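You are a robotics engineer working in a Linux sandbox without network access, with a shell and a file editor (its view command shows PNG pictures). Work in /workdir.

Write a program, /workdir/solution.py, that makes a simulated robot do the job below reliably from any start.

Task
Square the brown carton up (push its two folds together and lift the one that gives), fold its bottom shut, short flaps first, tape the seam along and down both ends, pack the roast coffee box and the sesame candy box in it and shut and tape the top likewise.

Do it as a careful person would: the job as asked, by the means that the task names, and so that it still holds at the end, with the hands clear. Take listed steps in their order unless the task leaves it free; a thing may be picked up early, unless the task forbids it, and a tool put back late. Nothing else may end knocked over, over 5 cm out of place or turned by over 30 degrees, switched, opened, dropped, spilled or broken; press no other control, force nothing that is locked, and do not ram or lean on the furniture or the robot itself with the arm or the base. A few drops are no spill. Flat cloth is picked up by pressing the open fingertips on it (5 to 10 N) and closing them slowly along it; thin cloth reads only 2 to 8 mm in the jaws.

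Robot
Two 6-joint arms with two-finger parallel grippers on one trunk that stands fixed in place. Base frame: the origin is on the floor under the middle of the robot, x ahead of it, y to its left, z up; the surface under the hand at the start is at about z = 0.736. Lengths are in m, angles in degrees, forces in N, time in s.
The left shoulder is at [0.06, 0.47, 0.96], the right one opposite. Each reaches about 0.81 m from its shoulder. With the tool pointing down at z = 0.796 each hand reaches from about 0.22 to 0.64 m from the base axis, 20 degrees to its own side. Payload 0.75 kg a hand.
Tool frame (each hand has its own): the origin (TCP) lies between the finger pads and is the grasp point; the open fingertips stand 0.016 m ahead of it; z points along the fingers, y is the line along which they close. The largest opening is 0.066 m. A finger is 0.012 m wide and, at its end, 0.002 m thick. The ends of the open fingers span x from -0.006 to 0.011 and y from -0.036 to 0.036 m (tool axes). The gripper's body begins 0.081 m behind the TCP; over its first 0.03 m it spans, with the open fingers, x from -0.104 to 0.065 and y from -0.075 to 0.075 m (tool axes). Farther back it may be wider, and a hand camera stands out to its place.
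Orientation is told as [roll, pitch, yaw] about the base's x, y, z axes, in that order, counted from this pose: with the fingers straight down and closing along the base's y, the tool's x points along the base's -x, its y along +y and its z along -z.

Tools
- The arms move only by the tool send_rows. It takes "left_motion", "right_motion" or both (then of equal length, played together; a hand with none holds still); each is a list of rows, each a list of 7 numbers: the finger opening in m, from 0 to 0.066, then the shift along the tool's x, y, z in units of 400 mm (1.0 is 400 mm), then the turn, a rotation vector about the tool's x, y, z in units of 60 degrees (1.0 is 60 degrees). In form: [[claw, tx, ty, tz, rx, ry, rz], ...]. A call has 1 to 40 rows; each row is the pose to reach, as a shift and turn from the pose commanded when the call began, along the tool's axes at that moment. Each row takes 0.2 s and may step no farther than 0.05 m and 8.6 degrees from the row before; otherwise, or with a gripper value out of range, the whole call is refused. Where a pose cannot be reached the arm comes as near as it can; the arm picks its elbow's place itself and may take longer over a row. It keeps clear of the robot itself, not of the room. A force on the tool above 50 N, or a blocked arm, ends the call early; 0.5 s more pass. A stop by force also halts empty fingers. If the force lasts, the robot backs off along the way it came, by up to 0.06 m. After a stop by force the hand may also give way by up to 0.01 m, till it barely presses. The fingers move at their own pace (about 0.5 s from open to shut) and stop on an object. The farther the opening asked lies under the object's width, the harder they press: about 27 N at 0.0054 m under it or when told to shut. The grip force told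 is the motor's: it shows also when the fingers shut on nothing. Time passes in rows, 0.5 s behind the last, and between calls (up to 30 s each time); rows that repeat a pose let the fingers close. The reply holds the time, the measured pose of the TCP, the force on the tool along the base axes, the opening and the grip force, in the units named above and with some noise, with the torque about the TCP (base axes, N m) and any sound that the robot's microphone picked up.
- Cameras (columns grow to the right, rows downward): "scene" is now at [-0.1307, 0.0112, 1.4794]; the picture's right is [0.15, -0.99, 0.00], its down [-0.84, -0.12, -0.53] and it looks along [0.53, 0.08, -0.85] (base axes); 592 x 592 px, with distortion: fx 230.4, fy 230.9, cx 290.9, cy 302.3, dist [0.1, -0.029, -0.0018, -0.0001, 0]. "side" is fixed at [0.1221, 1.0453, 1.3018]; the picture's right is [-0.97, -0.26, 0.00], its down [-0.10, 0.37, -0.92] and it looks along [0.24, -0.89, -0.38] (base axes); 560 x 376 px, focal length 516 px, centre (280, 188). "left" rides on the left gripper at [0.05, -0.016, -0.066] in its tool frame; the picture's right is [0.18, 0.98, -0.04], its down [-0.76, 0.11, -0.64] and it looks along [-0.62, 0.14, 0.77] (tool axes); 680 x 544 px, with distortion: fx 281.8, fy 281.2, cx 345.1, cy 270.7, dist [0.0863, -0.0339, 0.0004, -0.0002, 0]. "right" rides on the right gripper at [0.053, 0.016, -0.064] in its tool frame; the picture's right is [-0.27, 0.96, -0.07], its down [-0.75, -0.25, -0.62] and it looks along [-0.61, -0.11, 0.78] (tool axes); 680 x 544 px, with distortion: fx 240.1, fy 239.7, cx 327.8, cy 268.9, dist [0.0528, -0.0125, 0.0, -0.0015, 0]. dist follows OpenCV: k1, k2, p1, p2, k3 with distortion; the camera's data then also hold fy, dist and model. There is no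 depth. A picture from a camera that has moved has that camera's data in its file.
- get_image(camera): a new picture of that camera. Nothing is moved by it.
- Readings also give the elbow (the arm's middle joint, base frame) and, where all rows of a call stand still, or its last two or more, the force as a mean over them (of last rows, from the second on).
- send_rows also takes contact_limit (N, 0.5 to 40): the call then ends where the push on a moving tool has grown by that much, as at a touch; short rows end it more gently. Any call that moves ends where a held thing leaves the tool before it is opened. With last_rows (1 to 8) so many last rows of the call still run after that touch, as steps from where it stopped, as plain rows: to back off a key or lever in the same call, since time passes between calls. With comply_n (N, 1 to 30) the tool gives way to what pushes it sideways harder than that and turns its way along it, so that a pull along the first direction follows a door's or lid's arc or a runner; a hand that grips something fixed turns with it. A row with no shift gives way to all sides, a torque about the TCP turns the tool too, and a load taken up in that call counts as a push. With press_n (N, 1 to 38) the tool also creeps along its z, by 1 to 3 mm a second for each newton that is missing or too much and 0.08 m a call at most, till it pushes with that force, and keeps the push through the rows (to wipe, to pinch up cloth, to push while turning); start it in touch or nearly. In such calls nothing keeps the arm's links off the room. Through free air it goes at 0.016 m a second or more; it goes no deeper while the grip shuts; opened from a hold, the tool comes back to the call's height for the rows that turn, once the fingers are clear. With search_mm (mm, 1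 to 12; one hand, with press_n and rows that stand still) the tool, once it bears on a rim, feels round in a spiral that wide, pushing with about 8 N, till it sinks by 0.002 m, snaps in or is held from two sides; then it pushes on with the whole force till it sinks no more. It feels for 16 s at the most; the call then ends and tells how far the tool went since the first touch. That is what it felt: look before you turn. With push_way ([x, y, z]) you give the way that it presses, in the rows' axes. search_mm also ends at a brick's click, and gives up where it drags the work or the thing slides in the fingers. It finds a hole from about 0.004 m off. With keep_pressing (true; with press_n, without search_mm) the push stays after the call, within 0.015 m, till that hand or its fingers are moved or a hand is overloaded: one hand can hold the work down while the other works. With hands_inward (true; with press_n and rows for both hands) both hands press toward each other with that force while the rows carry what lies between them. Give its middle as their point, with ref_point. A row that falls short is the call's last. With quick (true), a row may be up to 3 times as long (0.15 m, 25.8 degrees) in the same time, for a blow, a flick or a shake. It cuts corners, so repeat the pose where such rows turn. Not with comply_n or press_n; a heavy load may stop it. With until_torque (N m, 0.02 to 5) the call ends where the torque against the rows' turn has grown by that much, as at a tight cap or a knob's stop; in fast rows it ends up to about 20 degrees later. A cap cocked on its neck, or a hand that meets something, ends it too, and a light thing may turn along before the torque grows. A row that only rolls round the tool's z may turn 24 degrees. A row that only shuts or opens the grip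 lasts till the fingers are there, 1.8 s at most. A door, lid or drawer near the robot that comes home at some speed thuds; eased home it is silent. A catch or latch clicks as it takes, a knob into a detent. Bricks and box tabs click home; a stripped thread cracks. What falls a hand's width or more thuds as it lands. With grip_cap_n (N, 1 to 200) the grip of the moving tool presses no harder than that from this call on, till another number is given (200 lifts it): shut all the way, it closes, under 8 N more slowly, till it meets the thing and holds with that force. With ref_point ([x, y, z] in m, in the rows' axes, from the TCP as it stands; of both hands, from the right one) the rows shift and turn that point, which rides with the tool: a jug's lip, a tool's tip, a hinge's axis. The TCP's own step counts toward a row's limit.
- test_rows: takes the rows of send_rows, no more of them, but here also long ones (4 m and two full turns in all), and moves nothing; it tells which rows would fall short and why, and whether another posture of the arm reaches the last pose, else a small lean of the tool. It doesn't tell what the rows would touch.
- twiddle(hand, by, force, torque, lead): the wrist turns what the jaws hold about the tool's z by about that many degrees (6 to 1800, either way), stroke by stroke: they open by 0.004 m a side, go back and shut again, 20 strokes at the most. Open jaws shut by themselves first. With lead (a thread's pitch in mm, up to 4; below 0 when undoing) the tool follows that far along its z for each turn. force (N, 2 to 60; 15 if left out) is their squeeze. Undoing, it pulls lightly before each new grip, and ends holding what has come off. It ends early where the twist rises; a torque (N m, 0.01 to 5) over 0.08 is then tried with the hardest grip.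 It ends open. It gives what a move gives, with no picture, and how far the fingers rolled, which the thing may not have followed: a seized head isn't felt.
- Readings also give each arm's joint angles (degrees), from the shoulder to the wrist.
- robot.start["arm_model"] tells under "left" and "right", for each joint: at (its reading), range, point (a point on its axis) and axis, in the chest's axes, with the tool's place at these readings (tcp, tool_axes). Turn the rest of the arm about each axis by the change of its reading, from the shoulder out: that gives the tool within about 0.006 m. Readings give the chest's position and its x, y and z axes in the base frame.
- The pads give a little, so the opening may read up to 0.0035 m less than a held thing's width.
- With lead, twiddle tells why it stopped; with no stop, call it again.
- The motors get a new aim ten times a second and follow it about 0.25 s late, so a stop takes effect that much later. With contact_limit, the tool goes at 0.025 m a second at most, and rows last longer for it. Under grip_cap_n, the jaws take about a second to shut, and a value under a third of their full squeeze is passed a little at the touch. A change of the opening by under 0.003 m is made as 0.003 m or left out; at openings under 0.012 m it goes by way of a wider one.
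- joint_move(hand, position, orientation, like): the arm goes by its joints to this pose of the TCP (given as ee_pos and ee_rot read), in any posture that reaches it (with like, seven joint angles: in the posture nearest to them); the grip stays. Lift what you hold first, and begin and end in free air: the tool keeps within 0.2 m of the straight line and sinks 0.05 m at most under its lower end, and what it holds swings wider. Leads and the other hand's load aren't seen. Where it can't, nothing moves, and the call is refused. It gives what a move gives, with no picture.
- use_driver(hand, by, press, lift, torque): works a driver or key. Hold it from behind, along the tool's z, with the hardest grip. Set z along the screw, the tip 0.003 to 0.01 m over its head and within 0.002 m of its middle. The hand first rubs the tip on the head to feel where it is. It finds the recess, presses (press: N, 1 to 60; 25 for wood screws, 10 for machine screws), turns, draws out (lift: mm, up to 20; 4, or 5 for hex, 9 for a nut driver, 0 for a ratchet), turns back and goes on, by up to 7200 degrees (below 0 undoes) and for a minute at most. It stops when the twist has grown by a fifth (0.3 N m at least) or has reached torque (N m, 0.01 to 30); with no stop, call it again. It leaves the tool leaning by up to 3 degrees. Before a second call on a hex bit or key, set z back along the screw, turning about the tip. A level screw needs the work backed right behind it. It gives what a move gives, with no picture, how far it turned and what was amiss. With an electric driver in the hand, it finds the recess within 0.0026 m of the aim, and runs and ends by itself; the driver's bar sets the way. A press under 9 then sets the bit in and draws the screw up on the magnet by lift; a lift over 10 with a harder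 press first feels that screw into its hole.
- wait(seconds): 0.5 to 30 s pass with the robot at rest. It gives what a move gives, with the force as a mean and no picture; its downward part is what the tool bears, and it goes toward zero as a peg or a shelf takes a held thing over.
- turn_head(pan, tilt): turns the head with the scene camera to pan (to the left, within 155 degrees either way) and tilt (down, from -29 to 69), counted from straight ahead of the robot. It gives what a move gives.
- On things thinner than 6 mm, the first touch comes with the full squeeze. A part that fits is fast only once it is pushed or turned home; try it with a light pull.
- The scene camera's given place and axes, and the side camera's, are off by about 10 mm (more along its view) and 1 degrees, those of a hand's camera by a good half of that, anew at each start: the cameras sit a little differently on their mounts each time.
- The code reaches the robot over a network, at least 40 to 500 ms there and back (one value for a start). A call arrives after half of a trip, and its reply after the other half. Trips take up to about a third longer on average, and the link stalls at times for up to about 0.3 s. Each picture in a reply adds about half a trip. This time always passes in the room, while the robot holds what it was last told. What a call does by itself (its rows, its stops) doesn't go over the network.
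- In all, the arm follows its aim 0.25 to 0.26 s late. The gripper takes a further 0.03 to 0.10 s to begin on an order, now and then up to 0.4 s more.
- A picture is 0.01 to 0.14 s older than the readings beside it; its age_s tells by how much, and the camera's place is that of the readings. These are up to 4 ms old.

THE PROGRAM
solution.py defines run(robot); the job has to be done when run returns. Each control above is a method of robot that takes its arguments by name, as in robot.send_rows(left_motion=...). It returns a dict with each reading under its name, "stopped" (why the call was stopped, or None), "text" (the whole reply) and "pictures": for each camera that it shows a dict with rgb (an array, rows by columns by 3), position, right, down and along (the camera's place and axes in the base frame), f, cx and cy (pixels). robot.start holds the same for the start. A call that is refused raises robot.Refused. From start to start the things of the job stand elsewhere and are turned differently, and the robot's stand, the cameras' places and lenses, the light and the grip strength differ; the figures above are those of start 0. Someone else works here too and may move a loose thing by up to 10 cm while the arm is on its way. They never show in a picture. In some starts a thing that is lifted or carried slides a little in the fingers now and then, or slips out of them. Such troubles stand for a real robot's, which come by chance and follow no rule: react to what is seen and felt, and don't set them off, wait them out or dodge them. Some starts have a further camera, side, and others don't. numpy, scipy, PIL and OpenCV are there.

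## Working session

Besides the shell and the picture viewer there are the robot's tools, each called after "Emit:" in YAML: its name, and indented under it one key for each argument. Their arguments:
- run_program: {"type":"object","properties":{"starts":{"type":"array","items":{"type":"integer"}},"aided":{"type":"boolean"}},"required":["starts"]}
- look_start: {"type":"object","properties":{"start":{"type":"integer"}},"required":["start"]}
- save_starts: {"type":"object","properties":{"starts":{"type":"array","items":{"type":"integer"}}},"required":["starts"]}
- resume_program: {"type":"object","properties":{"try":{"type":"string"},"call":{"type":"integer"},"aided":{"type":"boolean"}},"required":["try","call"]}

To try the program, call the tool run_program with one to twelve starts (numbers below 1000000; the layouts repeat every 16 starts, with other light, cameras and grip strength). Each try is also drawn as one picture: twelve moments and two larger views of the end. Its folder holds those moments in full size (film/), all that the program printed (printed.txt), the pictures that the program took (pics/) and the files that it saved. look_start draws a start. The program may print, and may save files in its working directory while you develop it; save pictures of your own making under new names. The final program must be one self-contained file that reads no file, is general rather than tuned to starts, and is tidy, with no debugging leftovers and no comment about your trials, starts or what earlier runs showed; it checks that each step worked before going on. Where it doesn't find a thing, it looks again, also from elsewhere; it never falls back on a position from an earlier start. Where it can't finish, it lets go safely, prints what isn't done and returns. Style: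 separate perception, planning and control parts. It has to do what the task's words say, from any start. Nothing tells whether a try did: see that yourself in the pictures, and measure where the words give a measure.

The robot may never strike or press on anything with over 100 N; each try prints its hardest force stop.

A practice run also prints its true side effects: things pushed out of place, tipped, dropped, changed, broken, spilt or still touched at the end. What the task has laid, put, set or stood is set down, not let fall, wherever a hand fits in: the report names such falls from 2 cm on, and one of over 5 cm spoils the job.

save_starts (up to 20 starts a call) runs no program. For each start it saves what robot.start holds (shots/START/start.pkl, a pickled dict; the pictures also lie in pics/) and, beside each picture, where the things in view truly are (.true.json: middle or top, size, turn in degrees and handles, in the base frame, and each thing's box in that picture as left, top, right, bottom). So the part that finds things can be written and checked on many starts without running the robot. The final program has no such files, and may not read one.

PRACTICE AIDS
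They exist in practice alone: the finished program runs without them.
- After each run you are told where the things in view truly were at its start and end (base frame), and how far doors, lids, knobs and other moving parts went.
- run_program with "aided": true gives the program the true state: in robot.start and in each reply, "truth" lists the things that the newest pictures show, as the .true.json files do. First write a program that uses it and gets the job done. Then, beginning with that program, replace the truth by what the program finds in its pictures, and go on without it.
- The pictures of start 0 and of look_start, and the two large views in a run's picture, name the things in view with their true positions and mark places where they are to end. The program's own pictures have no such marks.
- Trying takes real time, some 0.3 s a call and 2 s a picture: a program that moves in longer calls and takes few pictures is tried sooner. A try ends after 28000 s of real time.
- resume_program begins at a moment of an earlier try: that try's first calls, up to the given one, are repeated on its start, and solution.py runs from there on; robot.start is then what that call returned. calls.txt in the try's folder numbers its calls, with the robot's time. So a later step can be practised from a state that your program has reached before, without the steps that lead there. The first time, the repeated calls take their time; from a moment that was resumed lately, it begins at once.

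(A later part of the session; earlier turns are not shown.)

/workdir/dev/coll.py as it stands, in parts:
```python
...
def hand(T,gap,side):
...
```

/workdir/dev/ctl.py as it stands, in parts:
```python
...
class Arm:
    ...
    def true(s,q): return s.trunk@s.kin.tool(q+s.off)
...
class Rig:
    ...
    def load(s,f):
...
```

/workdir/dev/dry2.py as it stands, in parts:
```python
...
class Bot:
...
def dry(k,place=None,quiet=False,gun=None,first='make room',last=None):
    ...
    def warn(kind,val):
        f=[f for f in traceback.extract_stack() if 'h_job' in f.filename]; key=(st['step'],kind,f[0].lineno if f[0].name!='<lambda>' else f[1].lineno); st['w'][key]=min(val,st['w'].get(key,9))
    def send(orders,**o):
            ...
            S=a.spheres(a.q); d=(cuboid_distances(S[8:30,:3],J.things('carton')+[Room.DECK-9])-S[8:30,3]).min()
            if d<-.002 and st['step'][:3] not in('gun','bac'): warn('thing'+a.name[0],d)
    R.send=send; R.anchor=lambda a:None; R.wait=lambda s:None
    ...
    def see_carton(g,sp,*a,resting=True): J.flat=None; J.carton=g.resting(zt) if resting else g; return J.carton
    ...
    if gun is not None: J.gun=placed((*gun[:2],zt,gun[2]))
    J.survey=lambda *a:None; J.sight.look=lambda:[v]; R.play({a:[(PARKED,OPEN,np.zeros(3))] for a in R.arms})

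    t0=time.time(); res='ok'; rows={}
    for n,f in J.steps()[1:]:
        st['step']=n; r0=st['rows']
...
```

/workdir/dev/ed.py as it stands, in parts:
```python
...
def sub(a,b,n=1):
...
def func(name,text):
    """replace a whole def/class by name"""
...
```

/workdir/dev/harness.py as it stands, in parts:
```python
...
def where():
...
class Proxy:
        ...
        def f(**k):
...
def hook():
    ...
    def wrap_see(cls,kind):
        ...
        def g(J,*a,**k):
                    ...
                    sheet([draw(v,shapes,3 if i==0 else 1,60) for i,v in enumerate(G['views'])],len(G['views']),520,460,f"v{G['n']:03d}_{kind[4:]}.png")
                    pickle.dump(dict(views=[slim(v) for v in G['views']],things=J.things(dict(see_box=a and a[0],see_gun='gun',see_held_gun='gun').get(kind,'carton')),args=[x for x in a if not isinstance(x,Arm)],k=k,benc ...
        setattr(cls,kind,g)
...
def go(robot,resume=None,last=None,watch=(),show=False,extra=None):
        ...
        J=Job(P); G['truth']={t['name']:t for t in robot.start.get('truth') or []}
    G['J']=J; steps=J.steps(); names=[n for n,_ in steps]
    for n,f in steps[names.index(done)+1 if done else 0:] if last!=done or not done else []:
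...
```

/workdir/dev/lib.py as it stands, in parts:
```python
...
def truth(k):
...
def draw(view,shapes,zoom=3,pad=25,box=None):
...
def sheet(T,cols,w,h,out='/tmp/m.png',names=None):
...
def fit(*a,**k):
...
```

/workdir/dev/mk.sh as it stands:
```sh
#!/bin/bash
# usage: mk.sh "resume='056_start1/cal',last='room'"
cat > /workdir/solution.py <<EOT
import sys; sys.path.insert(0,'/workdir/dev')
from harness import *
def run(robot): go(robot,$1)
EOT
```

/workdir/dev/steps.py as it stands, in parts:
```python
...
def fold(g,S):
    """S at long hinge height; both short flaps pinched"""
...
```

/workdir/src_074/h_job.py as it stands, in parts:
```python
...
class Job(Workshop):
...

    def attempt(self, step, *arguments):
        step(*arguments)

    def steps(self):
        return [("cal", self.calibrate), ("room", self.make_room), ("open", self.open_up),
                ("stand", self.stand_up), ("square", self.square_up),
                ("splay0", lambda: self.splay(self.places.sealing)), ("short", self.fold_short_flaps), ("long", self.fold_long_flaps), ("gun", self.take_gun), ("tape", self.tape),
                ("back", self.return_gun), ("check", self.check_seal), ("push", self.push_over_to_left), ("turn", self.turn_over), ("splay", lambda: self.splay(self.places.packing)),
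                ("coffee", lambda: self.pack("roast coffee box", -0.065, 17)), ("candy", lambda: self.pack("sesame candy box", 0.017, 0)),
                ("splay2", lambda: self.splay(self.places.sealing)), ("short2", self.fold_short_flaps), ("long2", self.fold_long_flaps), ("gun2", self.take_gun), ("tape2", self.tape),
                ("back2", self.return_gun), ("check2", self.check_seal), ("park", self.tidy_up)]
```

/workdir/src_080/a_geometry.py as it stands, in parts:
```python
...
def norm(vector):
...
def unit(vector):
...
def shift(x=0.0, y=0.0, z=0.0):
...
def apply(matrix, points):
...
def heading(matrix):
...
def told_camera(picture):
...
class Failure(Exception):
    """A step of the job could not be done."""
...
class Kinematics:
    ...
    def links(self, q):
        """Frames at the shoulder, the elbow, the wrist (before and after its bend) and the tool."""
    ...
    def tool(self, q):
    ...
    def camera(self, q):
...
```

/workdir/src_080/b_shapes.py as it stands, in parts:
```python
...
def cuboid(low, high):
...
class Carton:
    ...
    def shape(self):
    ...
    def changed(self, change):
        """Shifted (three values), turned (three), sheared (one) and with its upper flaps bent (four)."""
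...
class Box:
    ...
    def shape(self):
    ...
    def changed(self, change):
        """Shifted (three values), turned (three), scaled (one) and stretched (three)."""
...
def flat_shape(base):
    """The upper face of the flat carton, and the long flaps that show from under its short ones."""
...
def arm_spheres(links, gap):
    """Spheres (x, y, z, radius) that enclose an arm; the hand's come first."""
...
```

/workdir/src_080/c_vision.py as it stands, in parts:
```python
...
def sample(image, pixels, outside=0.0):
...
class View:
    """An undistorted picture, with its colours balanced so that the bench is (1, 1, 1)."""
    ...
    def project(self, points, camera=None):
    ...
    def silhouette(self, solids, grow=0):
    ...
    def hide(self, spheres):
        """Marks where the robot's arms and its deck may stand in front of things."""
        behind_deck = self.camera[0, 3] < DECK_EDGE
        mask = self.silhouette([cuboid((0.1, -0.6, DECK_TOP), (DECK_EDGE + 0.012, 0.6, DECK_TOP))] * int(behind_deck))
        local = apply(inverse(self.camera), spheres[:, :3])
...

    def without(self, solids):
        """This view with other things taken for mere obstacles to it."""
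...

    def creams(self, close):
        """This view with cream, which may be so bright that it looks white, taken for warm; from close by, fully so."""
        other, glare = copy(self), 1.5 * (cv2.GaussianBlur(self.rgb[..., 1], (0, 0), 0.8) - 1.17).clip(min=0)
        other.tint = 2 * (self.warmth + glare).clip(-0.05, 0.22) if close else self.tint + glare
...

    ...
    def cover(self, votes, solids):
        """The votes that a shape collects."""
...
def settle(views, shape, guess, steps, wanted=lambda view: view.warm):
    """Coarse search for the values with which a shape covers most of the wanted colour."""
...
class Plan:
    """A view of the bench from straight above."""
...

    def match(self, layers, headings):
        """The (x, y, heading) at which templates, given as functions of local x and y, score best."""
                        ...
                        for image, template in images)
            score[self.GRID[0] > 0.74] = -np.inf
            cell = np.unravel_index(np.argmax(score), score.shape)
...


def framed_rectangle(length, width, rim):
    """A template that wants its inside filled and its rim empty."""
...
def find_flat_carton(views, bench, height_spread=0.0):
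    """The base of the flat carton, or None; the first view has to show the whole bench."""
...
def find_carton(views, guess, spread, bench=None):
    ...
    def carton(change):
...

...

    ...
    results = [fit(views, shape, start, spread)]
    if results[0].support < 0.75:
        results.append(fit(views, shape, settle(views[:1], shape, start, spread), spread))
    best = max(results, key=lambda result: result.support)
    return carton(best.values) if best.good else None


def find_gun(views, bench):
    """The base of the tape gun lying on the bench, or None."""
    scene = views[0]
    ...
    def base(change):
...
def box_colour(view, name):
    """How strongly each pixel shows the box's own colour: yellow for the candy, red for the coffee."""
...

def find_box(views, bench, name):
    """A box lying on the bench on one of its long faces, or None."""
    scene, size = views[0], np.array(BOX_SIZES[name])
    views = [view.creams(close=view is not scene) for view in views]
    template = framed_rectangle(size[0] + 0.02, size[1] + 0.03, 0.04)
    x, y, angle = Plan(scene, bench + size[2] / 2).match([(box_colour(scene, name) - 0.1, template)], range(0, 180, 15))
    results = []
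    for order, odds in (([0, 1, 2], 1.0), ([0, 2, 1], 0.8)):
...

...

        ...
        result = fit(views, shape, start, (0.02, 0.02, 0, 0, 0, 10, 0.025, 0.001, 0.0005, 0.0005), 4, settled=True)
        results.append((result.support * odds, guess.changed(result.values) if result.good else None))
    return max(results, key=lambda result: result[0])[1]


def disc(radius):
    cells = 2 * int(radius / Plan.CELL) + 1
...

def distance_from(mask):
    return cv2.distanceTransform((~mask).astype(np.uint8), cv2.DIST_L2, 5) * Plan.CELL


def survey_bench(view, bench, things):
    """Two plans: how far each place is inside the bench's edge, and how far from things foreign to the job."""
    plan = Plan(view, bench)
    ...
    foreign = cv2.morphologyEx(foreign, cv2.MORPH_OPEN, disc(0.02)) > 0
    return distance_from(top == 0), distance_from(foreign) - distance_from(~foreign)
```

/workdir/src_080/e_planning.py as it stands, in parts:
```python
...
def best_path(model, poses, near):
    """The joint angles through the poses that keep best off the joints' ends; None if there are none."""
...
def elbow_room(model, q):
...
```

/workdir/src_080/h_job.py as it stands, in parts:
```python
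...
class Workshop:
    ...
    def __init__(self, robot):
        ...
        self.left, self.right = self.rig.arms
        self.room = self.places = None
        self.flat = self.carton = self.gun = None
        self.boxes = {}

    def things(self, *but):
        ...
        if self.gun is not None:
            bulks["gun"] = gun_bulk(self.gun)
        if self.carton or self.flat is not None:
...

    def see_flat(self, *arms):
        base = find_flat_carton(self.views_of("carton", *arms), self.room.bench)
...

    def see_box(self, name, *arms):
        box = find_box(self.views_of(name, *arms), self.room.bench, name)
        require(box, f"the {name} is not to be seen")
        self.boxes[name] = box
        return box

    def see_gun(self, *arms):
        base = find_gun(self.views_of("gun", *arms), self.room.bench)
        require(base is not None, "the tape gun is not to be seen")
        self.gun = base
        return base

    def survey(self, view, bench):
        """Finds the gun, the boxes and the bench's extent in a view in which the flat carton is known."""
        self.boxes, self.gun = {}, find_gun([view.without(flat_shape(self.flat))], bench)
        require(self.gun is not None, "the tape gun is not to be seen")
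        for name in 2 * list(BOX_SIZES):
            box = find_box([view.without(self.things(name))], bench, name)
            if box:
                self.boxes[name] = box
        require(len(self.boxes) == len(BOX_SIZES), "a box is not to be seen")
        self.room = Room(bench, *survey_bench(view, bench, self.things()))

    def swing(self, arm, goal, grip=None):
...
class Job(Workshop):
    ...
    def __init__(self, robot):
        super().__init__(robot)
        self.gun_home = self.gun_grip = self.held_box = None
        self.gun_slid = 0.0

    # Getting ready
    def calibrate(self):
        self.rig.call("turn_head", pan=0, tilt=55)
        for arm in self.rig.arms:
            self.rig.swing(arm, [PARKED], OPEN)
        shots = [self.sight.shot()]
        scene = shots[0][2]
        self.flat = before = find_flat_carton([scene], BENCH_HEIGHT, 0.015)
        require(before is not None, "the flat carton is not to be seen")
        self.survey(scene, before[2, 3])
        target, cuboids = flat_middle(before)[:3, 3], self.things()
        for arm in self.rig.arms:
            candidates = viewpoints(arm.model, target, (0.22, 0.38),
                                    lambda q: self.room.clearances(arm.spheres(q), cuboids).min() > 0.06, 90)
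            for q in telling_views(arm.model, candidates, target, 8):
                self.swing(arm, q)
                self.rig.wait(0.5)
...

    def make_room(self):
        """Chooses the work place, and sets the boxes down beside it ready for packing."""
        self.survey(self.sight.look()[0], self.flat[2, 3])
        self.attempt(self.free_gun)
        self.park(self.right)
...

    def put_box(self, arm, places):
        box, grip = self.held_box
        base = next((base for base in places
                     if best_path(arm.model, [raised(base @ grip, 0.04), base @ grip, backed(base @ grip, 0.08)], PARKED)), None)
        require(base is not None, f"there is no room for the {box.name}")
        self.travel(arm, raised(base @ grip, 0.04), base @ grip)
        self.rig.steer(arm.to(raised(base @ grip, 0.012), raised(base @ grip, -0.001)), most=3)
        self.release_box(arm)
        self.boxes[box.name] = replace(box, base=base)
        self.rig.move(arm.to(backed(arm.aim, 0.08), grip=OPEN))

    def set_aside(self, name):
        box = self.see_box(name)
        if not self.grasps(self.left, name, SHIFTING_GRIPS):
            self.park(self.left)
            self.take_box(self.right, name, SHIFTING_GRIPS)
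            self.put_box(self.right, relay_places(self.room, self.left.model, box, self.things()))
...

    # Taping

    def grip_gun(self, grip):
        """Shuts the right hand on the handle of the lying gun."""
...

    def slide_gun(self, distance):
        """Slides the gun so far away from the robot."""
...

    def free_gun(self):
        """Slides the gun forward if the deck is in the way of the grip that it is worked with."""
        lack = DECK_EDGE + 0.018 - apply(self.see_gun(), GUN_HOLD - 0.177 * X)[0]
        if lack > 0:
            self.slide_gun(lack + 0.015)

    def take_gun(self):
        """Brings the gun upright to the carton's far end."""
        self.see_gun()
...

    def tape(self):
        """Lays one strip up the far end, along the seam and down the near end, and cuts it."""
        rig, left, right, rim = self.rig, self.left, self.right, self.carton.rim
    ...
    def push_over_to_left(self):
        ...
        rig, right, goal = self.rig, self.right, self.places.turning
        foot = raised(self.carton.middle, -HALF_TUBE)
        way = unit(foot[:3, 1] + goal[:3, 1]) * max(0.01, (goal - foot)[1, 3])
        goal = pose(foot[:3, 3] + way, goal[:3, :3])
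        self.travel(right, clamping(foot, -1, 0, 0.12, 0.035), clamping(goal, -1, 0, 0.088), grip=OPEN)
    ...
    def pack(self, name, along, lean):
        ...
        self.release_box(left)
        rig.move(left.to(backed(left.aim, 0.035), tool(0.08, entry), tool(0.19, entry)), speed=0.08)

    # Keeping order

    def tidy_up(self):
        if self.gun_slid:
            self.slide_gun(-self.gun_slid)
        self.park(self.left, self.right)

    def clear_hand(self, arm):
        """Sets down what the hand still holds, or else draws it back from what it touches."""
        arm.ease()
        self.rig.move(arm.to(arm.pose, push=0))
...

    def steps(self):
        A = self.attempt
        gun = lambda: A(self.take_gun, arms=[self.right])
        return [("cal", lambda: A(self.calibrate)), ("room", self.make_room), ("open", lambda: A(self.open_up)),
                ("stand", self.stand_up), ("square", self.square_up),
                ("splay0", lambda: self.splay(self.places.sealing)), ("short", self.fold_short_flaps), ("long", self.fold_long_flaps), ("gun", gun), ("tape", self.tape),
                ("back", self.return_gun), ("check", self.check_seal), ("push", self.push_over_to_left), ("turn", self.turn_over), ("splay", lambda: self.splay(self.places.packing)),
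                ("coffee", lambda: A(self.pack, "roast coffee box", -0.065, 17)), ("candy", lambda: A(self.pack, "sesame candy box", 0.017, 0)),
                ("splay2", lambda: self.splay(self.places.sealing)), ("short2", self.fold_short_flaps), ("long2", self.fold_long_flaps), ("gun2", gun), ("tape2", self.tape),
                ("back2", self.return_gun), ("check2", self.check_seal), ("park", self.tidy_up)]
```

```bash
cd /workdir/dev && sed -n 297,305p ../src/h_job.py && python3 - <<'EOF'
from ed import *
sub('''        self.room = self.places = None
        self.flat = self.carton = self.gun = None
''','''        self.room = Room(BENCH_HEIGHT, *np.ones(Plan.GRID.shape))
        self.flat = self.carton = self.gun = None
''')
func('see_flat','''
    def glances(self, name, arms):
        """Views in which to seek a thing: as the arms stand, then with the idle ones out of the way, then from their hands."""
        views = self.views_of(name, *arms)
        yield views
        if arms:
            yield views[1:]
            return
        idle = [arm for arm in self.rig.arms if not arm.holds and not arm.push.any()]
        self.park(*idle)
        yield self.views_of(name)
        for arm in idle:
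            for share in (0.75, 0):
                for q in self.viewpoints(arm, np.array([0.42, share * arm.model.shoulder[1], self.room.bench]), 0.33, 1):
                    self.swing(arm, q)
                    yield self.views_of(name, arm)[1:]
            self.park(arm)

    def viewpoints(self, arm, target, nearest, count):
        cuboids = self.things()
        return viewpoints(arm.model, target, (nearest, 0.38), lambda q: self.room.clearances(arm.spheres(q), cuboids).min() > 0.06, count)

    def seek(self, name, find, arms):
        for found in map(find, self.glances(name, arms)):
            if found is not None:
                return found
        raise Failure(f"the {name} is not to be seen")

    def see_flat(self, *arms):
        self.flat, self.carton = self.seek("carton", lambda views: find_flat_carton(views, self.room.bench), arms), None
        return self.flat
''')
func('see_box','''
    def see_box(self, name, *arms):
        self.boxes[name] = self.seek(name, lambda views: find_box(views, self.room, name), arms)
        return self.boxes[name]
''')
func('see_gun','''
    def see_gun(self, *arms):
        self.gun = self.seek("tape gun", lambda views: find_gun(views, self.room.bench), arms)
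        return self.gun
''')
sub('bulks["gun"]','bulks["tape gun"]')
func('survey','''
    def survey(self, view, bench):
        """Finds the bench's extent, and what shows of the gun and the boxes, in a view in which the flat carton is known."""
        self.boxes, self.gun = {}, find_gun([view.without(flat_shape(self.flat))], bench)
        self.room = Room(bench, *survey_bench(view, bench, self.things()))
        for name in 2 * list(BOX_SIZES):
            box = find_box([view.without(self.things(name))], self.room, name)
            if box:
                self.boxes[name] = box
        self.room = Room(bench, *survey_bench(view, bench, self.things()))
''')
sub('''        self.rig.call("turn_head", pan=0, tilt=55)
        for arm in self.rig.arms:
            self.rig.swing(arm, [PARKED], OPEN)
        shots = [self.sight.shot()]
        scene = shots[0][2]
        self.flat = before = find_flat_carton([scene], BENCH_HEIGHT, 0.015)
        require(before is not None, "the flat carton is not to be seen")
        self.survey(scene, before[2, 3])
        target, cuboids = flat_middle(before)[:3, 3], self.things()
        for arm in self.rig.arms:
            candidates = viewpoints(arm.model, target, (0.22, 0.38),
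                                    lambda q: self.room.clearances(arm.spheres(q), cuboids).min() > 0.06, 90)
            for q in telling_views(arm.model, candidates, target, 8):
''','''        """Looks at the flat carton from many sides, to learn where the cameras and the fingers truly are."""
        for arm in self.rig.arms:
            self.rig.swing(arm, [PARKED], OPEN)
        for pan, tilt in ((0, 55), (15, 48), (-15, 62)):
            self.rig.call("turn_head", pan=pan, tilt=tilt)
            self.rig.wait(0.5)
            shots = [self.sight.shot()]
            scene = shots[0][2]
            self.flat = before = find_flat_carton([scene], BENCH_HEIGHT, 0.015)
            if before is not None:
                break
        else:
            raise Failure("the flat carton is not to be seen")
        self.survey(scene, before[2, 3])
        target = flat_middle(before)[:3, 3]
        for arm in self.rig.arms:
            for q in telling_views(arm.model, self.viewpoints(arm, target, 0.22, 90), target, 8):
''')
sub('''    def creams(self, close):
        """This view with cream, which may be so bright that it looks white, taken for warm; from close by, fully so."""
''','''    def creams(self):
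        """This view with cream, which may be so bright that it looks white, taken for warm; from close by, fully so."""
        close = self.camera[2, 3] - BENCH_HEIGHT < 0.6
''')
sub('''def find_box(views, bench, name):
    """A box lying on the bench on one of its long faces, or None."""
    scene, size = views[0], np.array(BOX_SIZES[name])
    views = [view.creams(close=view is not scene) for view in views]
    template = framed_rectangle(size[0] + 0.02, size[1] + 0.03, 0.04)
    x, y, angle = Plan(scene, bench + size[2] / 2).match([(box_colour(scene, name) - 0.1, template)], range(0, 180, 15))
''','''def find_box(views, room, name):
    """A box lying on the bench on one of its long faces, or None."""
    bench, size, colour = room.bench, np.array(BOX_SIZES[name]), box_colour(views[0], name)
    views = [view.creams() for view in views]
    template = framed_rectangle(size[0] + 0.02, size[1] + 0.03, 0.04)
    x, y, angle = Plan(views[0], bench + size[2] / 2).match([(colour - 0.1, template)], range(0, 180, 15), room.inside > -0.06)
''')
sub('def match(self, layers, headings):','def match(self, layers, headings, within=True):')
sub('score[self.GRID[0] > 0.74] = -np.inf','score = np.where((self.GRID[0] < 0.74) & within, score, -np.inf)')
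func('distance_from','''
def distance_from(mask):
    """Each place's distance from a part of the plan, negative within it."""
    outside, inside = (cv2.distanceTransform(part.astype(np.uint8), cv2.DIST_L2, 5) for part in (~mask, mask))
    return (outside - inside) * Plan.CELL
''')
sub('distance_from(foreign) - distance_from(~foreign)','distance_from(foreign)')
sub('''    if results[0].support < 0.75:
        results.append(fit(views, shape, settle(views[:1], shape, start, spread), spread))
''','''    if results[0].support < 0.75:
        results.append(fit(views, shape, settle(views[:1], shape, start, spread), spread))
    if max(result.support for result in results) < 0.65:
        votes, steps = views[0].votes(views[0].warm), np.linspace(-0.12, 0.12, 9)
        start = max((np.r_[x, y, 0, 0, 0, turn, np.zeros(5)] for x, y, turn in product(steps, steps, range(-40, 41, 20))),
                    key=lambda change: views[0].cover(votes, shape(change)))
        results.append(fit(views, shape, settle(views[:1], shape, start, spread), spread))
''')
EOF
sed -i "s/see_gun='gun',see_held_gun='gun'/see_gun='tape gun',see_held_gun='tape gun'/; s/bench=J.room.bench,/bench=J.room.bench,room=J.room,/" harness.py
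python3 - <<'EOF'
from lib import *
class Bot: pass
for k in range(32):
    t=truth(k); Bot.start=s=start(k); J=Job(Bot); R=J.rig
    tt={x['name']:x for f in sorted(__import__('glob').glob(f'/workdir/shots/{k}/pics/*.true.json')) for x in json.load(open(f))['things']}
    p=s['pictures']['scene']; v=View(p,told_camera(p)); v.hide(np.vstack([a.spheres(a.q) for a in R.arms])); J.flat=find_flat_carton([v],BENCH_HEIGHT,.015)
    if J.flat is None: print(k,'noflat'); continue
    J.survey(v,J.flat[2,3]); out=[]
    for n in BOX_SIZES:
        b=J.boxes.get(n)
        if b is None: out.append('none'); continue
        m=v.silhouette(b.shape())>0
        out.append(f"{box_colour(v,n)[m].mean():.2f} in{Plan.at(J.room.inside,b.base[:3,3])[0]:.2f} e{norm(b.base[:2,3]-tt[n]['centre'][:2])*1e3 if n in tt else -1:.0f}")
    print(k,J.gun is not None,*out,sep=' | ')
EOF
```

```text
            middle = first[:3, 3] + share * (last - first)[:3, 3]
            middle[2] = self.room.bench + lift + SIDE * cos(90 * share) + HALF_TUBE * sin(90 * share)
            turn = heading(first) + share * wrap(heading(last) - heading(first))
            return shift(*middle) @ turn_z(turn) @ turn_x(90 - 90 * share) @ inverse(first) @ hold

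        way = [tool(share, 0.03) for share in (0.05, 0.25, 0.5, 0.75, 1)]
        self.travel(left, backed(hold, 0.055), hold, *way, grip=0.045)
        rig.steer(left.to(backed(hold, 0.04), hold), most=2, speed=0.08)
        self.pinch(left)
0 | True | 0.34 in0.10 e8 | 0.58 in0.31 e7
1 | True | 0.78 in0.16 e4 | 0.72 in0.17 e5
2 | True | 0.81 in0.10 e11 | 0.73 in0.31 e16
3 | True | 0.89 in0.27 e19 | 0.64 in0.10 e20
4 | True | 0.59 in0.13 e14 | 0.65 in0.30 e11
5 | True | 0.90 in0.19 e10 | 0.53 in0.07 e10
6 | True | 0.49 in0.23 e8 | 0.42 in0.08 e9
7 | True | 0.91 in0.31 e19 | 0.52 in0.13 e17
8 | True | 0.82 in0.12 e9 | 0.68 in0.25 e6
9 | True | 0.77 in0.02 e2 | 0.64 in0.28 e6
10 | True | 0.89 in0.13 e94 | 0.65 in0.28 e115
11 | True | 0.51 in0.09 e4 | 0.74 in0.20 e4
12 | True | 0.61 in0.25 e21 | 0.64 in0.14 e22
13 | True | 0.86 in0.21 e12 | 0.38 in0.05 e10
14 | True | 0.62 in0.23 e12 | 0.60 in0.07 e14
15 | True | 0.79 in0.02 e19 | 0.53 in0.14 e20
16 | True | 0.80 in0.10 e17 | 0.60 in0.24 e22
17 | True | 0.59 in0.16 e6 | 0.63 in0.30 e5
18 | True | 0.90 in0.10 e14 | 0.74 in0.32 e20
19 | True | 0.62 in0.25 e10 | 0.68 in0.10 e7
20 | True | 0.80 in0.12 e15 | 0.73 in0.30 e14
21 | True | 0.80 in0.25 e24 | 0.47 in0.07 e26
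22 | True | 0.68 in0.22 e29 | 0.55 in0.09 e26
23 | True | 0.89 in0.32 e12 | 0.59 in0.13 e13
24 | True | 0.79 in0.10 e6 | 0.75 in0.23 e8
25 | True | 0.60 in0.04 e24 | 0.77 in0.29 e25
26 | True | 0.30 in0.11 e8 | 0.48 in0.23 e10
27 | True | 0.87 in0.10 e11 | 0.72 in0.21 e11
28 | True | 0.26 in0.25 e22 | 0.53 in0.14 e23
29 | True | 0.82 in0.21 e5 | 0.64 in0.04 e5
30 | True | 0.88 in0.24 e9 | 0.49 in0.07 e9
31 | True | 0.81 in0.03 e9 | 0.59 in0.16 e8
```

```bash
cd /workdir/dev && python3 - <<'EOF'
from lib import *
class Bot: pass
k=10
t=truth(k); Bot.start=s=start(k); J=Job(Bot); R=J.rig
p=s['pictures']['scene']; v=View(p,told_camera(p)); v.hide(np.vstack([a.spheres(a.q) for a in R.arms])); J.flat=find_flat_carton([v],BENCH_HEIGHT,.015)
print(J.flat[:3,3],heading(J.flat),[(x.support,x.points) for x in LAST],t['brown carton'])
J.survey(v,J.flat[2,3])
sheet([draw(v,[flat_shape(J.flat),*[b.shape() for b in J.boxes.values()]],3,60)],1,900,600)
EOF
```

```text
[0.414 0.027 0.685] -92.47477655149316 [(0.7823834196891192, 151), (0.7902097902097902, 113)] {'name': 'brown carton', 'centre': [0.313, 0.001, 0.746], 'size': [0.22, 0.101, 0.004], 'yaw': -93.0, 'tilt': 0, 'foot_top_z': [0.745, 0.748]}
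```

View /tmp/m.png

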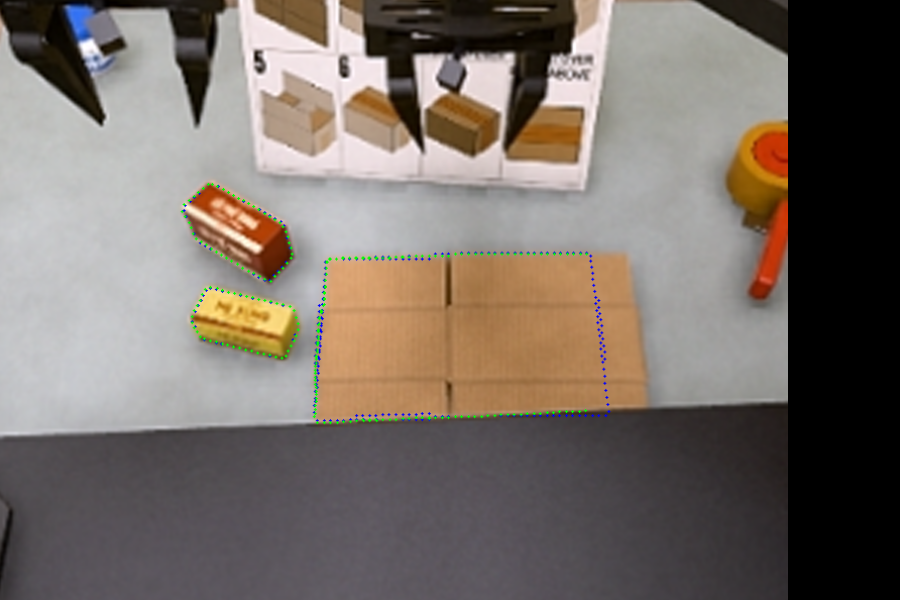

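```bash
cd /workdir/dev && python3 - <<'EOF'
from ed import *
sub('(DECK_EDGE + 0.012, 0.6, DECK_TOP)','(DECK_EDGE + 0.03, 0.6, DECK_TOP)')
sub('''        results.append((result.support * odds, guess.changed(result.values) if result.good else None))
''','''        covered = views[0].silhouette(shape(result.values))
        plausible = result.good and (colour * covered).sum() > 0.15 * (covered & ~views[0].hidden).sum()
        results.append((result.support * odds * plausible, guess.changed(result.values) if plausible else None))
''')
EOF
python3 - <<'EOF'
from lib import *
import glob
class Bot: pass
for k in range(32):
    Bot.start=s=start(k); J=Job(Bot); R=J.rig
    tt={x['name']:x for f in sorted(glob.glob(f'/workdir/shots/{k}/pics/*.true.json')) for x in json.load(open(f))['things']}
    p=s['pictures']['scene']; v=View(p,told_camera(p)); v.hide(np.vstack([a.spheres(a.q) for a in R.arms])); J.flat=find_flat_carton([v],BENCH_HEIGHT,.015)
    if J.flat is None: print(k,'noflat'); continue
    # where does the deck end in this picture
    xs=np.arange(0.13,0.24,0.001); e=[]
    for y in(-.3,-.1,.1,.3):
        g=sample(v.rgb[...,0],v.project(np.c_[xs,0*xs+y,0*xs+DECK_TOP])); e.append(xs[np.argmax(g>g[:15].mean()+.25)])
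    J.survey(v,J.flat[2,3])
    print(k,((J.flat[:3,3]-tt['brown carton']['centre'])*1e3).round(),len(J.boxes),f'deck {np.median(e):.3f} {g[:15].mean():.2f} in {Plan.at(J.room.inside,(0.385,-0.04))[0]:.3f}',end=' ; ' if k%2==0 else '\n')
EOF
```

```text
0 [-1.  9.  2.] 2 deck 0.186 0.49 in 0.130 ; 1 [-5.  4.  4.] 2 deck 0.180 0.55 in 0.135Traceback (most recent call last):
  File "<stdin>", line 14, in <module>
KeyError: 'brown carton'
```

```bash
cd /workdir/dev && cat > allstarts.py <<'EOF'
from lib import *
import glob
class Bot: pass
for k in range(32):
    Bot.start=s=start(k); J=Job(Bot); R=J.rig
    tt={x['name']:x for f in sorted(glob.glob(f'/workdir/shots/{k}/pics/*.true.json')) for x in json.load(open(f))['things']}
    p=s['pictures']['scene']; v=View(p,told_camera(p)); v.hide(np.vstack([a.spheres(a.q) for a in R.arms])); J.flat=find_flat_carton([v],BENCH_HEIGHT,.015)
    if J.flat is None: print(k,'noflat'); continue
    xs=np.arange(0.13,0.24,0.001); e=[]
    for y in(-.3,-.1,.1,.3):
        g=sample(v.rgb[...,0],v.project(np.c_[xs,0*xs+y,0*xs+DECK_TOP])); e.append(xs[np.argmax(g>g[:15].mean()+.25)])
    J.survey(v,J.flat[2,3])
    print(k,round((J.flat[2,3]-tt['roast coffee box']['foot_top_z'][0])*1e3),len(J.boxes),f'{np.median(e)*1e3:.0f} {Plan.at(J.room.inside,(0.385,-0.04))[0]*1e3:.0f}',end=' ; ' if k%4<3 else '\n')
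EOF
python3 allstarts.py
```

```text
0 4 2 186 130 ; 1 6 2 180 135 ; 2 3 2 233 95 ; 3 6 2 130 66
4 6 2 186 131 ; 5 2 2 197 135 ; 6 9 2 201 110 ; 7 -14 2 230 95
8 9 2 178 130 ; 9 -28 2 174 115 ; 10 34 2 209 140 ; 11 3 2 178 125
12 6 2 235 100 ; 13 12 2 174 140 ; 14 -22 2 181 115 ; 15 9 2 170 135
16 -20 2 183 115 ; 17 10 2 189 135 ; 18 -1 2 229 95 ; 19 3 2 130 75
20 1 2 190 123 ; 21 9 2 223 115 ; 22 -12 2 176 85 ; 23 24 2 180 110
24 -31 2 173 105 ; 25 9 2 202 130 ; 26 -12 2 179 125 ; 27 0 2 188 130
28 30 2 212 145 ; 29 -12 2 180 125 ; 30 0 2 183 125 ; 31 25 2 184 145
```

```bash
cd /workdir/dev && python3 - <<'EOF'
from ed import *
sub('''        self.gun_home = self.gun_grip = self.held_box = None
''','''        self.places = self.gun_home = self.gun_grip = self.held_box = None
''')
func('put_box','''
    def put_box(self, arm, places):
        box, grip = self.held_box

        def reachable(base):
            path = best_path(arm.model, [raised(base @ grip, 0.06), base @ grip], PARKED)
            return path and min(elbow_room(arm.model, q) for q in path) > 0.005

        base = next(filter(reachable, places), None)
        require(base is not None, f"there is no room for the {box.name}")
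        self.travel(arm, raised(base @ grip, 0.04), base @ grip)
        self.rig.steer(arm.to(raised(base @ grip, 0.012), raised(base @ grip, -0.001)), most=3)
        self.release_box(arm)
        self.boxes[box.name] = replace(box, base=base)
        self.rig.move(arm.to(raised(arm.aim, 0.06), grip=OPEN))
''')
func('seal','''
    def hold_seam(self):
        """Sets the left hand astride the seam again."""
        self.let_go(self.left)
        rim = self.see_carton(self.carton, SHUT_SPREAD).rim
        self.travel(self.left, astride_seam(rim, 0.07), astride_seam(rim, 0), grip=OPEN)
        self.rig.steer(self.left.to(astride_seam(rim, 0), push=-8 * Z), most=3)
        self.rig.move(self.left.to(push=-28 * Z))

    def tape(self):
        if not close_to(self.left.aim, astride_seam(self.carton.rim, 0), 0.03, 15):
            self.hold_seam()
        self.take_gun()
        self.lay_strip()
        self.return_gun()
        self.check_seal()
''')
sub('''    def tape(self):
        """Lays one''','''    def lay_strip(self):
        """Lays one''')
sub('''    # Taping

''','''    def fold(self):
        self.splay(self.places.sealing)
        self.fold_short_flaps()
        self.fold_long_flaps()

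    # Taping

''')
func('slide_gun','''
    def slide_gun(self, goal):
        """Slides the gun over the bench; goal tells where to, given where it was found."""
        self.grip_gun(GUN_SLIDING_GRIP)
        base = goal(self.gun)
        self.rig.steer(self.right.to(raised(base, 0.001) @ GUN_SLIDING_GRIP), most=4, again=1)
        self.release_gun(base)
''')
func('free_gun','''
    def free_gun(self):
        """Slides the gun forward if the deck is in the way of the grip that it is worked with."""
        lack = DECK_EDGE + 0.018 - apply(self.see_gun(), GUN_HOLD - 0.177 * X)[0]
        if lack > 0:
            self.slide_gun(lambda base: shift(lack + 0.015) @ base)
            self.gun_slid += lack + 0.015
''')
func('tidy_up','''
    def tidy_up(self):
        home = shift(-self.gun_slid) @ self.gun_home
        if not close_to(self.see_gun(), home, 0.02, 10):
            self.slide_gun(lambda base: home)
        self.park(self.left, self.right)
        require(close_to(self.see_gun(), home, 0.03, 15), "the tape gun is not back in its place")
''')
func('let_go','''
    def let_go(self, *arms):
        for action, arm in product((self.clear_hand, self.park), arms):
            with suppress(Failure):
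                action(arm)
''')
func('attempt','''
    def attempt(self, step, *arguments):
        """Does a step; where it fails, the hands let go and begin it anew. Flaps that wait for their tape stay held."""
        for left in range(TRIES, 0, -1):
            try:
                return step(*arguments)
            except Failure as failure:
                if left == 1:
                    raise
                print(f"Trying again, because {failure}")
                self.let_go(*([self.right] if step == self.tape else self.rig.arms))
''')
func('make_room','''
    def choose_places(self):
        self.survey(self.sight.look()[0], self.flat[2, 3])
        for name in BOX_SIZES.keys() - self.boxes.keys():
            self.see_box(name)
        self.free_gun()
        self.park(self.left, self.right)
        self.places = Places(self.room, self.right.model, self.gun)

    def make_room(self):
        """Sets the next box down beside the work place, ready for packing; the handiest one comes first."""
        name = max(self.astray, key=lambda name: max((grasp[0] for grasp in self.grasps(self.left, name, SHIFTING_GRIPS)), default=-99))
        self.set_aside(name)
        self.astray.remove(name)
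''')
sub('''        self.gun_slid = 0.0
''','''        self.gun_slid, self.astray = 0.0, list(BOX_SIZES)
''')
sub('''        foot = raised(self.carton.middle, -HALF_TUBE)
        way = unit(''','''        foot = raised(self.see_carton(self.carton, SHUT_SPREAD).middle, -HALF_TUBE)
        way = unit(''')
sub('''        foot = raised(self.carton.middle, -HALF_TUBE)
        for arm, side in hands:
            self.travel(arm, clamping''','''        self.push_over_to_left()
        foot = raised(self.carton.middle, -HALF_TUBE)
        for arm, side in hands:
            self.travel(arm, clamping''')
func('steps','''
    def steps(self):
        """What has to be done, in its order, with the step that does it and that step's arguments."""
        return {"find the carton": [self.calibrate],
                "find the other things": [self.choose_places],
                "set one box ready": [self.make_room],
                "set the other box ready": [self.make_room],
                "open the carton": [self.open_up],
                "stand it up": [self.stand_up],
                "square it": [self.square_up],
                "fold the bottom shut": [self.fold],
                "tape the bottom": [self.tape],
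                "turn the carton over": [self.turn_over],
                "spread its top flaps": [lambda: self.splay(self.places.packing)],
                "pack the roast coffee box": [self.pack, "roast coffee box", -0.065, 17],
                "pack the sesame candy box": [self.pack, "sesame candy box", 0.017, 0],
                "fold the top shut": [self.fold],
                "tape the top": [self.tape],
                "put the tape gun back": [self.tidy_up]}


def run(robot):
    job = Job(robot)
    undone = job.steps()
    try:
        for what, step in job.steps().items():
            job.attempt(*step)
            del undone[what]
    except Exception as trouble:
        print(f"Giving up, because {trouble}. Not done: {'; '.join(undone)}.")
        job.let_go(*job.rig.arms)
    else:
        print("The carton is packed, shut and taped.")
''')
sub('''        rig.move(left.to(backed(left.aim, 0.035), tool(0.08, entry), tool(0.19, entry)), speed=0.08)
''','''        rig.move(left.to(backed(left.aim, 0.035), tool(0.08, entry), tool(0.19, entry)), speed=0.08)
        require(self.is_packed(name), f"the {name} is not in the carton")

    def is_packed(self, name):
        """Looks into the carton from the left hand."""
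        left, middle = self.left, self.carton.middle
        self.travel(left, facing(left.model, apply(middle, (-0.02, 0.04, 0.28)), middle[:3, 3], middle[:3, 1] * -1), grip=OPEN)
        view = self.sight.look(left)[1]
        print(name, [round(box_share(view, self.carton, n), 2) for n in BOX_SIZES])
        return True
''')
sub('''def disc(radius):''','''def box_share(view, carton, name):
    """The share of the carton's inside that shows a box's own colour."""
    inside = view.silhouette([apply(carton.middle, cuboid((-0.1, -0.06, -0.02), (0.1, 0.06, 0)))]) & ~view.hidden
    return (box_colour(view, name) * inside > 0.5).sum() / max(inside.sum(), 1)


def disc(radius):''')
s=open('harness.py').read()
s=s.replace("steps=J.steps();","steps=dev_steps(J);")
open('harness.py','w').write(s)
s=open('lib.py').read()
s+='''
def dev_steps(J): return [(n,(lambda s=s:J.attempt(*s))) for n,s in zip('cal places room1 room open stand square fold tape turn splay coffee candy fold2 tape2 park'.split(),J.steps().values())]
'''
open('lib.py','w').write(s)
s=open('dry2.py').read()
s=s.replace("J.steps()[1:]","dev_steps(J)[1:]").replace("J.sight.look=lambda:[v]","J.sight.look=lambda *a:[v,v]; lib.TRIES=1; lib.box_share=lambda *a:1; lib.print=lambda *a:None").replace("not in('gun','bac')","not in('tap','pla','par')").replace("key=(st['step'],kind,f[0].lineno if f[0].name!='<lambda>' else f[1].lineno)","key=(st['step'],kind,[x for x in f if x.name not in('swing','travel','park')][-1].lineno)")
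open('dry2.py','w').write(s)
EOF
(python3 dry2.py 0 1 2 3 4 5 6 7 > /tmp/a.txt 2>&1 &  python3 dry2.py 8 9 10 11 12 13 14 15 >/tmp/b.txt 2>&1; wait); cat /tmp/a.txt /tmp/b.txt | cut -c1-260
```

```text
   slide [(-1, 20, 25), (1, 0, 5)] -100 0.2s
0 0.385 0.04 ok 397c 2209r 5s 
   slide [(1, 0, 25), (-1, 20, 25)] -100 0.2s
1 0.385 0.04 ok 399c 2357r 7s 
   slide [(1, 0, 25), (1, 0, 5)] -100 0.2s
2 0.398 0.04 ok 399c 2325r 6s 
   slide [(1, 0, 25), (1, 0, 5)] -100 0.3s
3 0.398 0.04 ok 397c 2228r 6s 
   slide [(-1, 20, 25), (1, 20, -12)] -100 3.2s
4 0.385 0.085 ok 413c 2324r 9s open:thingr@265=-6
   slide [(-1, 20, 25), (1, 0, 25)] -100 0.2s
5 0.385 0.04 ok 407c 2262r 6s 
   slide [(1, 0, 42), (-1, 38, 25)] -100 0.4s
6 0.385 0.04 ok 399c 2406r 8s 
   slide [(1, 0, 25), (1, 0, 5)] -100 0.2s
7 0.385 0.04 ok 413c 2346r 5s 
   slide [(1, 0, 25), (-1, 20, 25)] -100 0.2s
8 0.385 0.04 ok 420c 2497r 7s 
   slide [(-1, 0, 5), (1, 20, -12)] -100 1.3s
9 0.385 0.04 ok 398c 2275r 8s 
   slide [(1, 0, 25), (1, 0, 25)] -100 0.1s
10 0.385 0.04 ok 397c 2228r 6s 
   slide [(1, 0, 25), (1, 0, -12)] -100 1.4s
11 0.385 0.04 ok 397c 2287r 7s 
   slide [(-1, 20, 25), (1, 0, 25)] -163 1.9s
   slide [(1, 20, 25), (1, 0, 25)] -132 1.5s
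   slide [(1, 0, -12), (1, 38, 5)] -100 1.3s
12 0.385 0.04 ok 419c 2326r 10s 
   slide [(1, 0, 25), (1, 0, 5)] -100 0.2s
13 0.385 0.04 ok 399c 2267r 6s 
   slide [(1, 0, 25), (1, 0, 25)] -100 0.2s
14 0.385 0.04 ok 419c 2419r 6s 
   slide [(1, 0, 25), (-1, 0, 25)] -100 0.2s
15 0.385 0.04 ok 398c 2298r 7s room:deckl@204=-3
```

```bash
cd /workdir/dev && python3 - <<'EOF'
from ed import *
sub('''            return path and min(elbow_room(arm.model, q) for q in path) > 0.005
''','''            return path and all(min(elbow_room(arm.model, q), *self.room.clearances(arm_spheres(arm.model.links(q), OPEN))) > 0.005
                                for q in path)
''')
EOF
python3 dry2.py 15 12 | grep -v slide; cat > build.sh <<'EOF'
#!/bin/bash
cat /workdir/src/[a-z]_*.py > /workdir/solution.py && python3 -m py_compile /workdir/solution.py && wc /workdir/solution.py
EOF
chmod +x build.sh; ./mk.sh "last=None"
```

```text
15 0.385 0.04 ok 398c 2298r 7s room:deckl@204=-3
12 0.385 0.04 ok 419c 2326r 10s 
```

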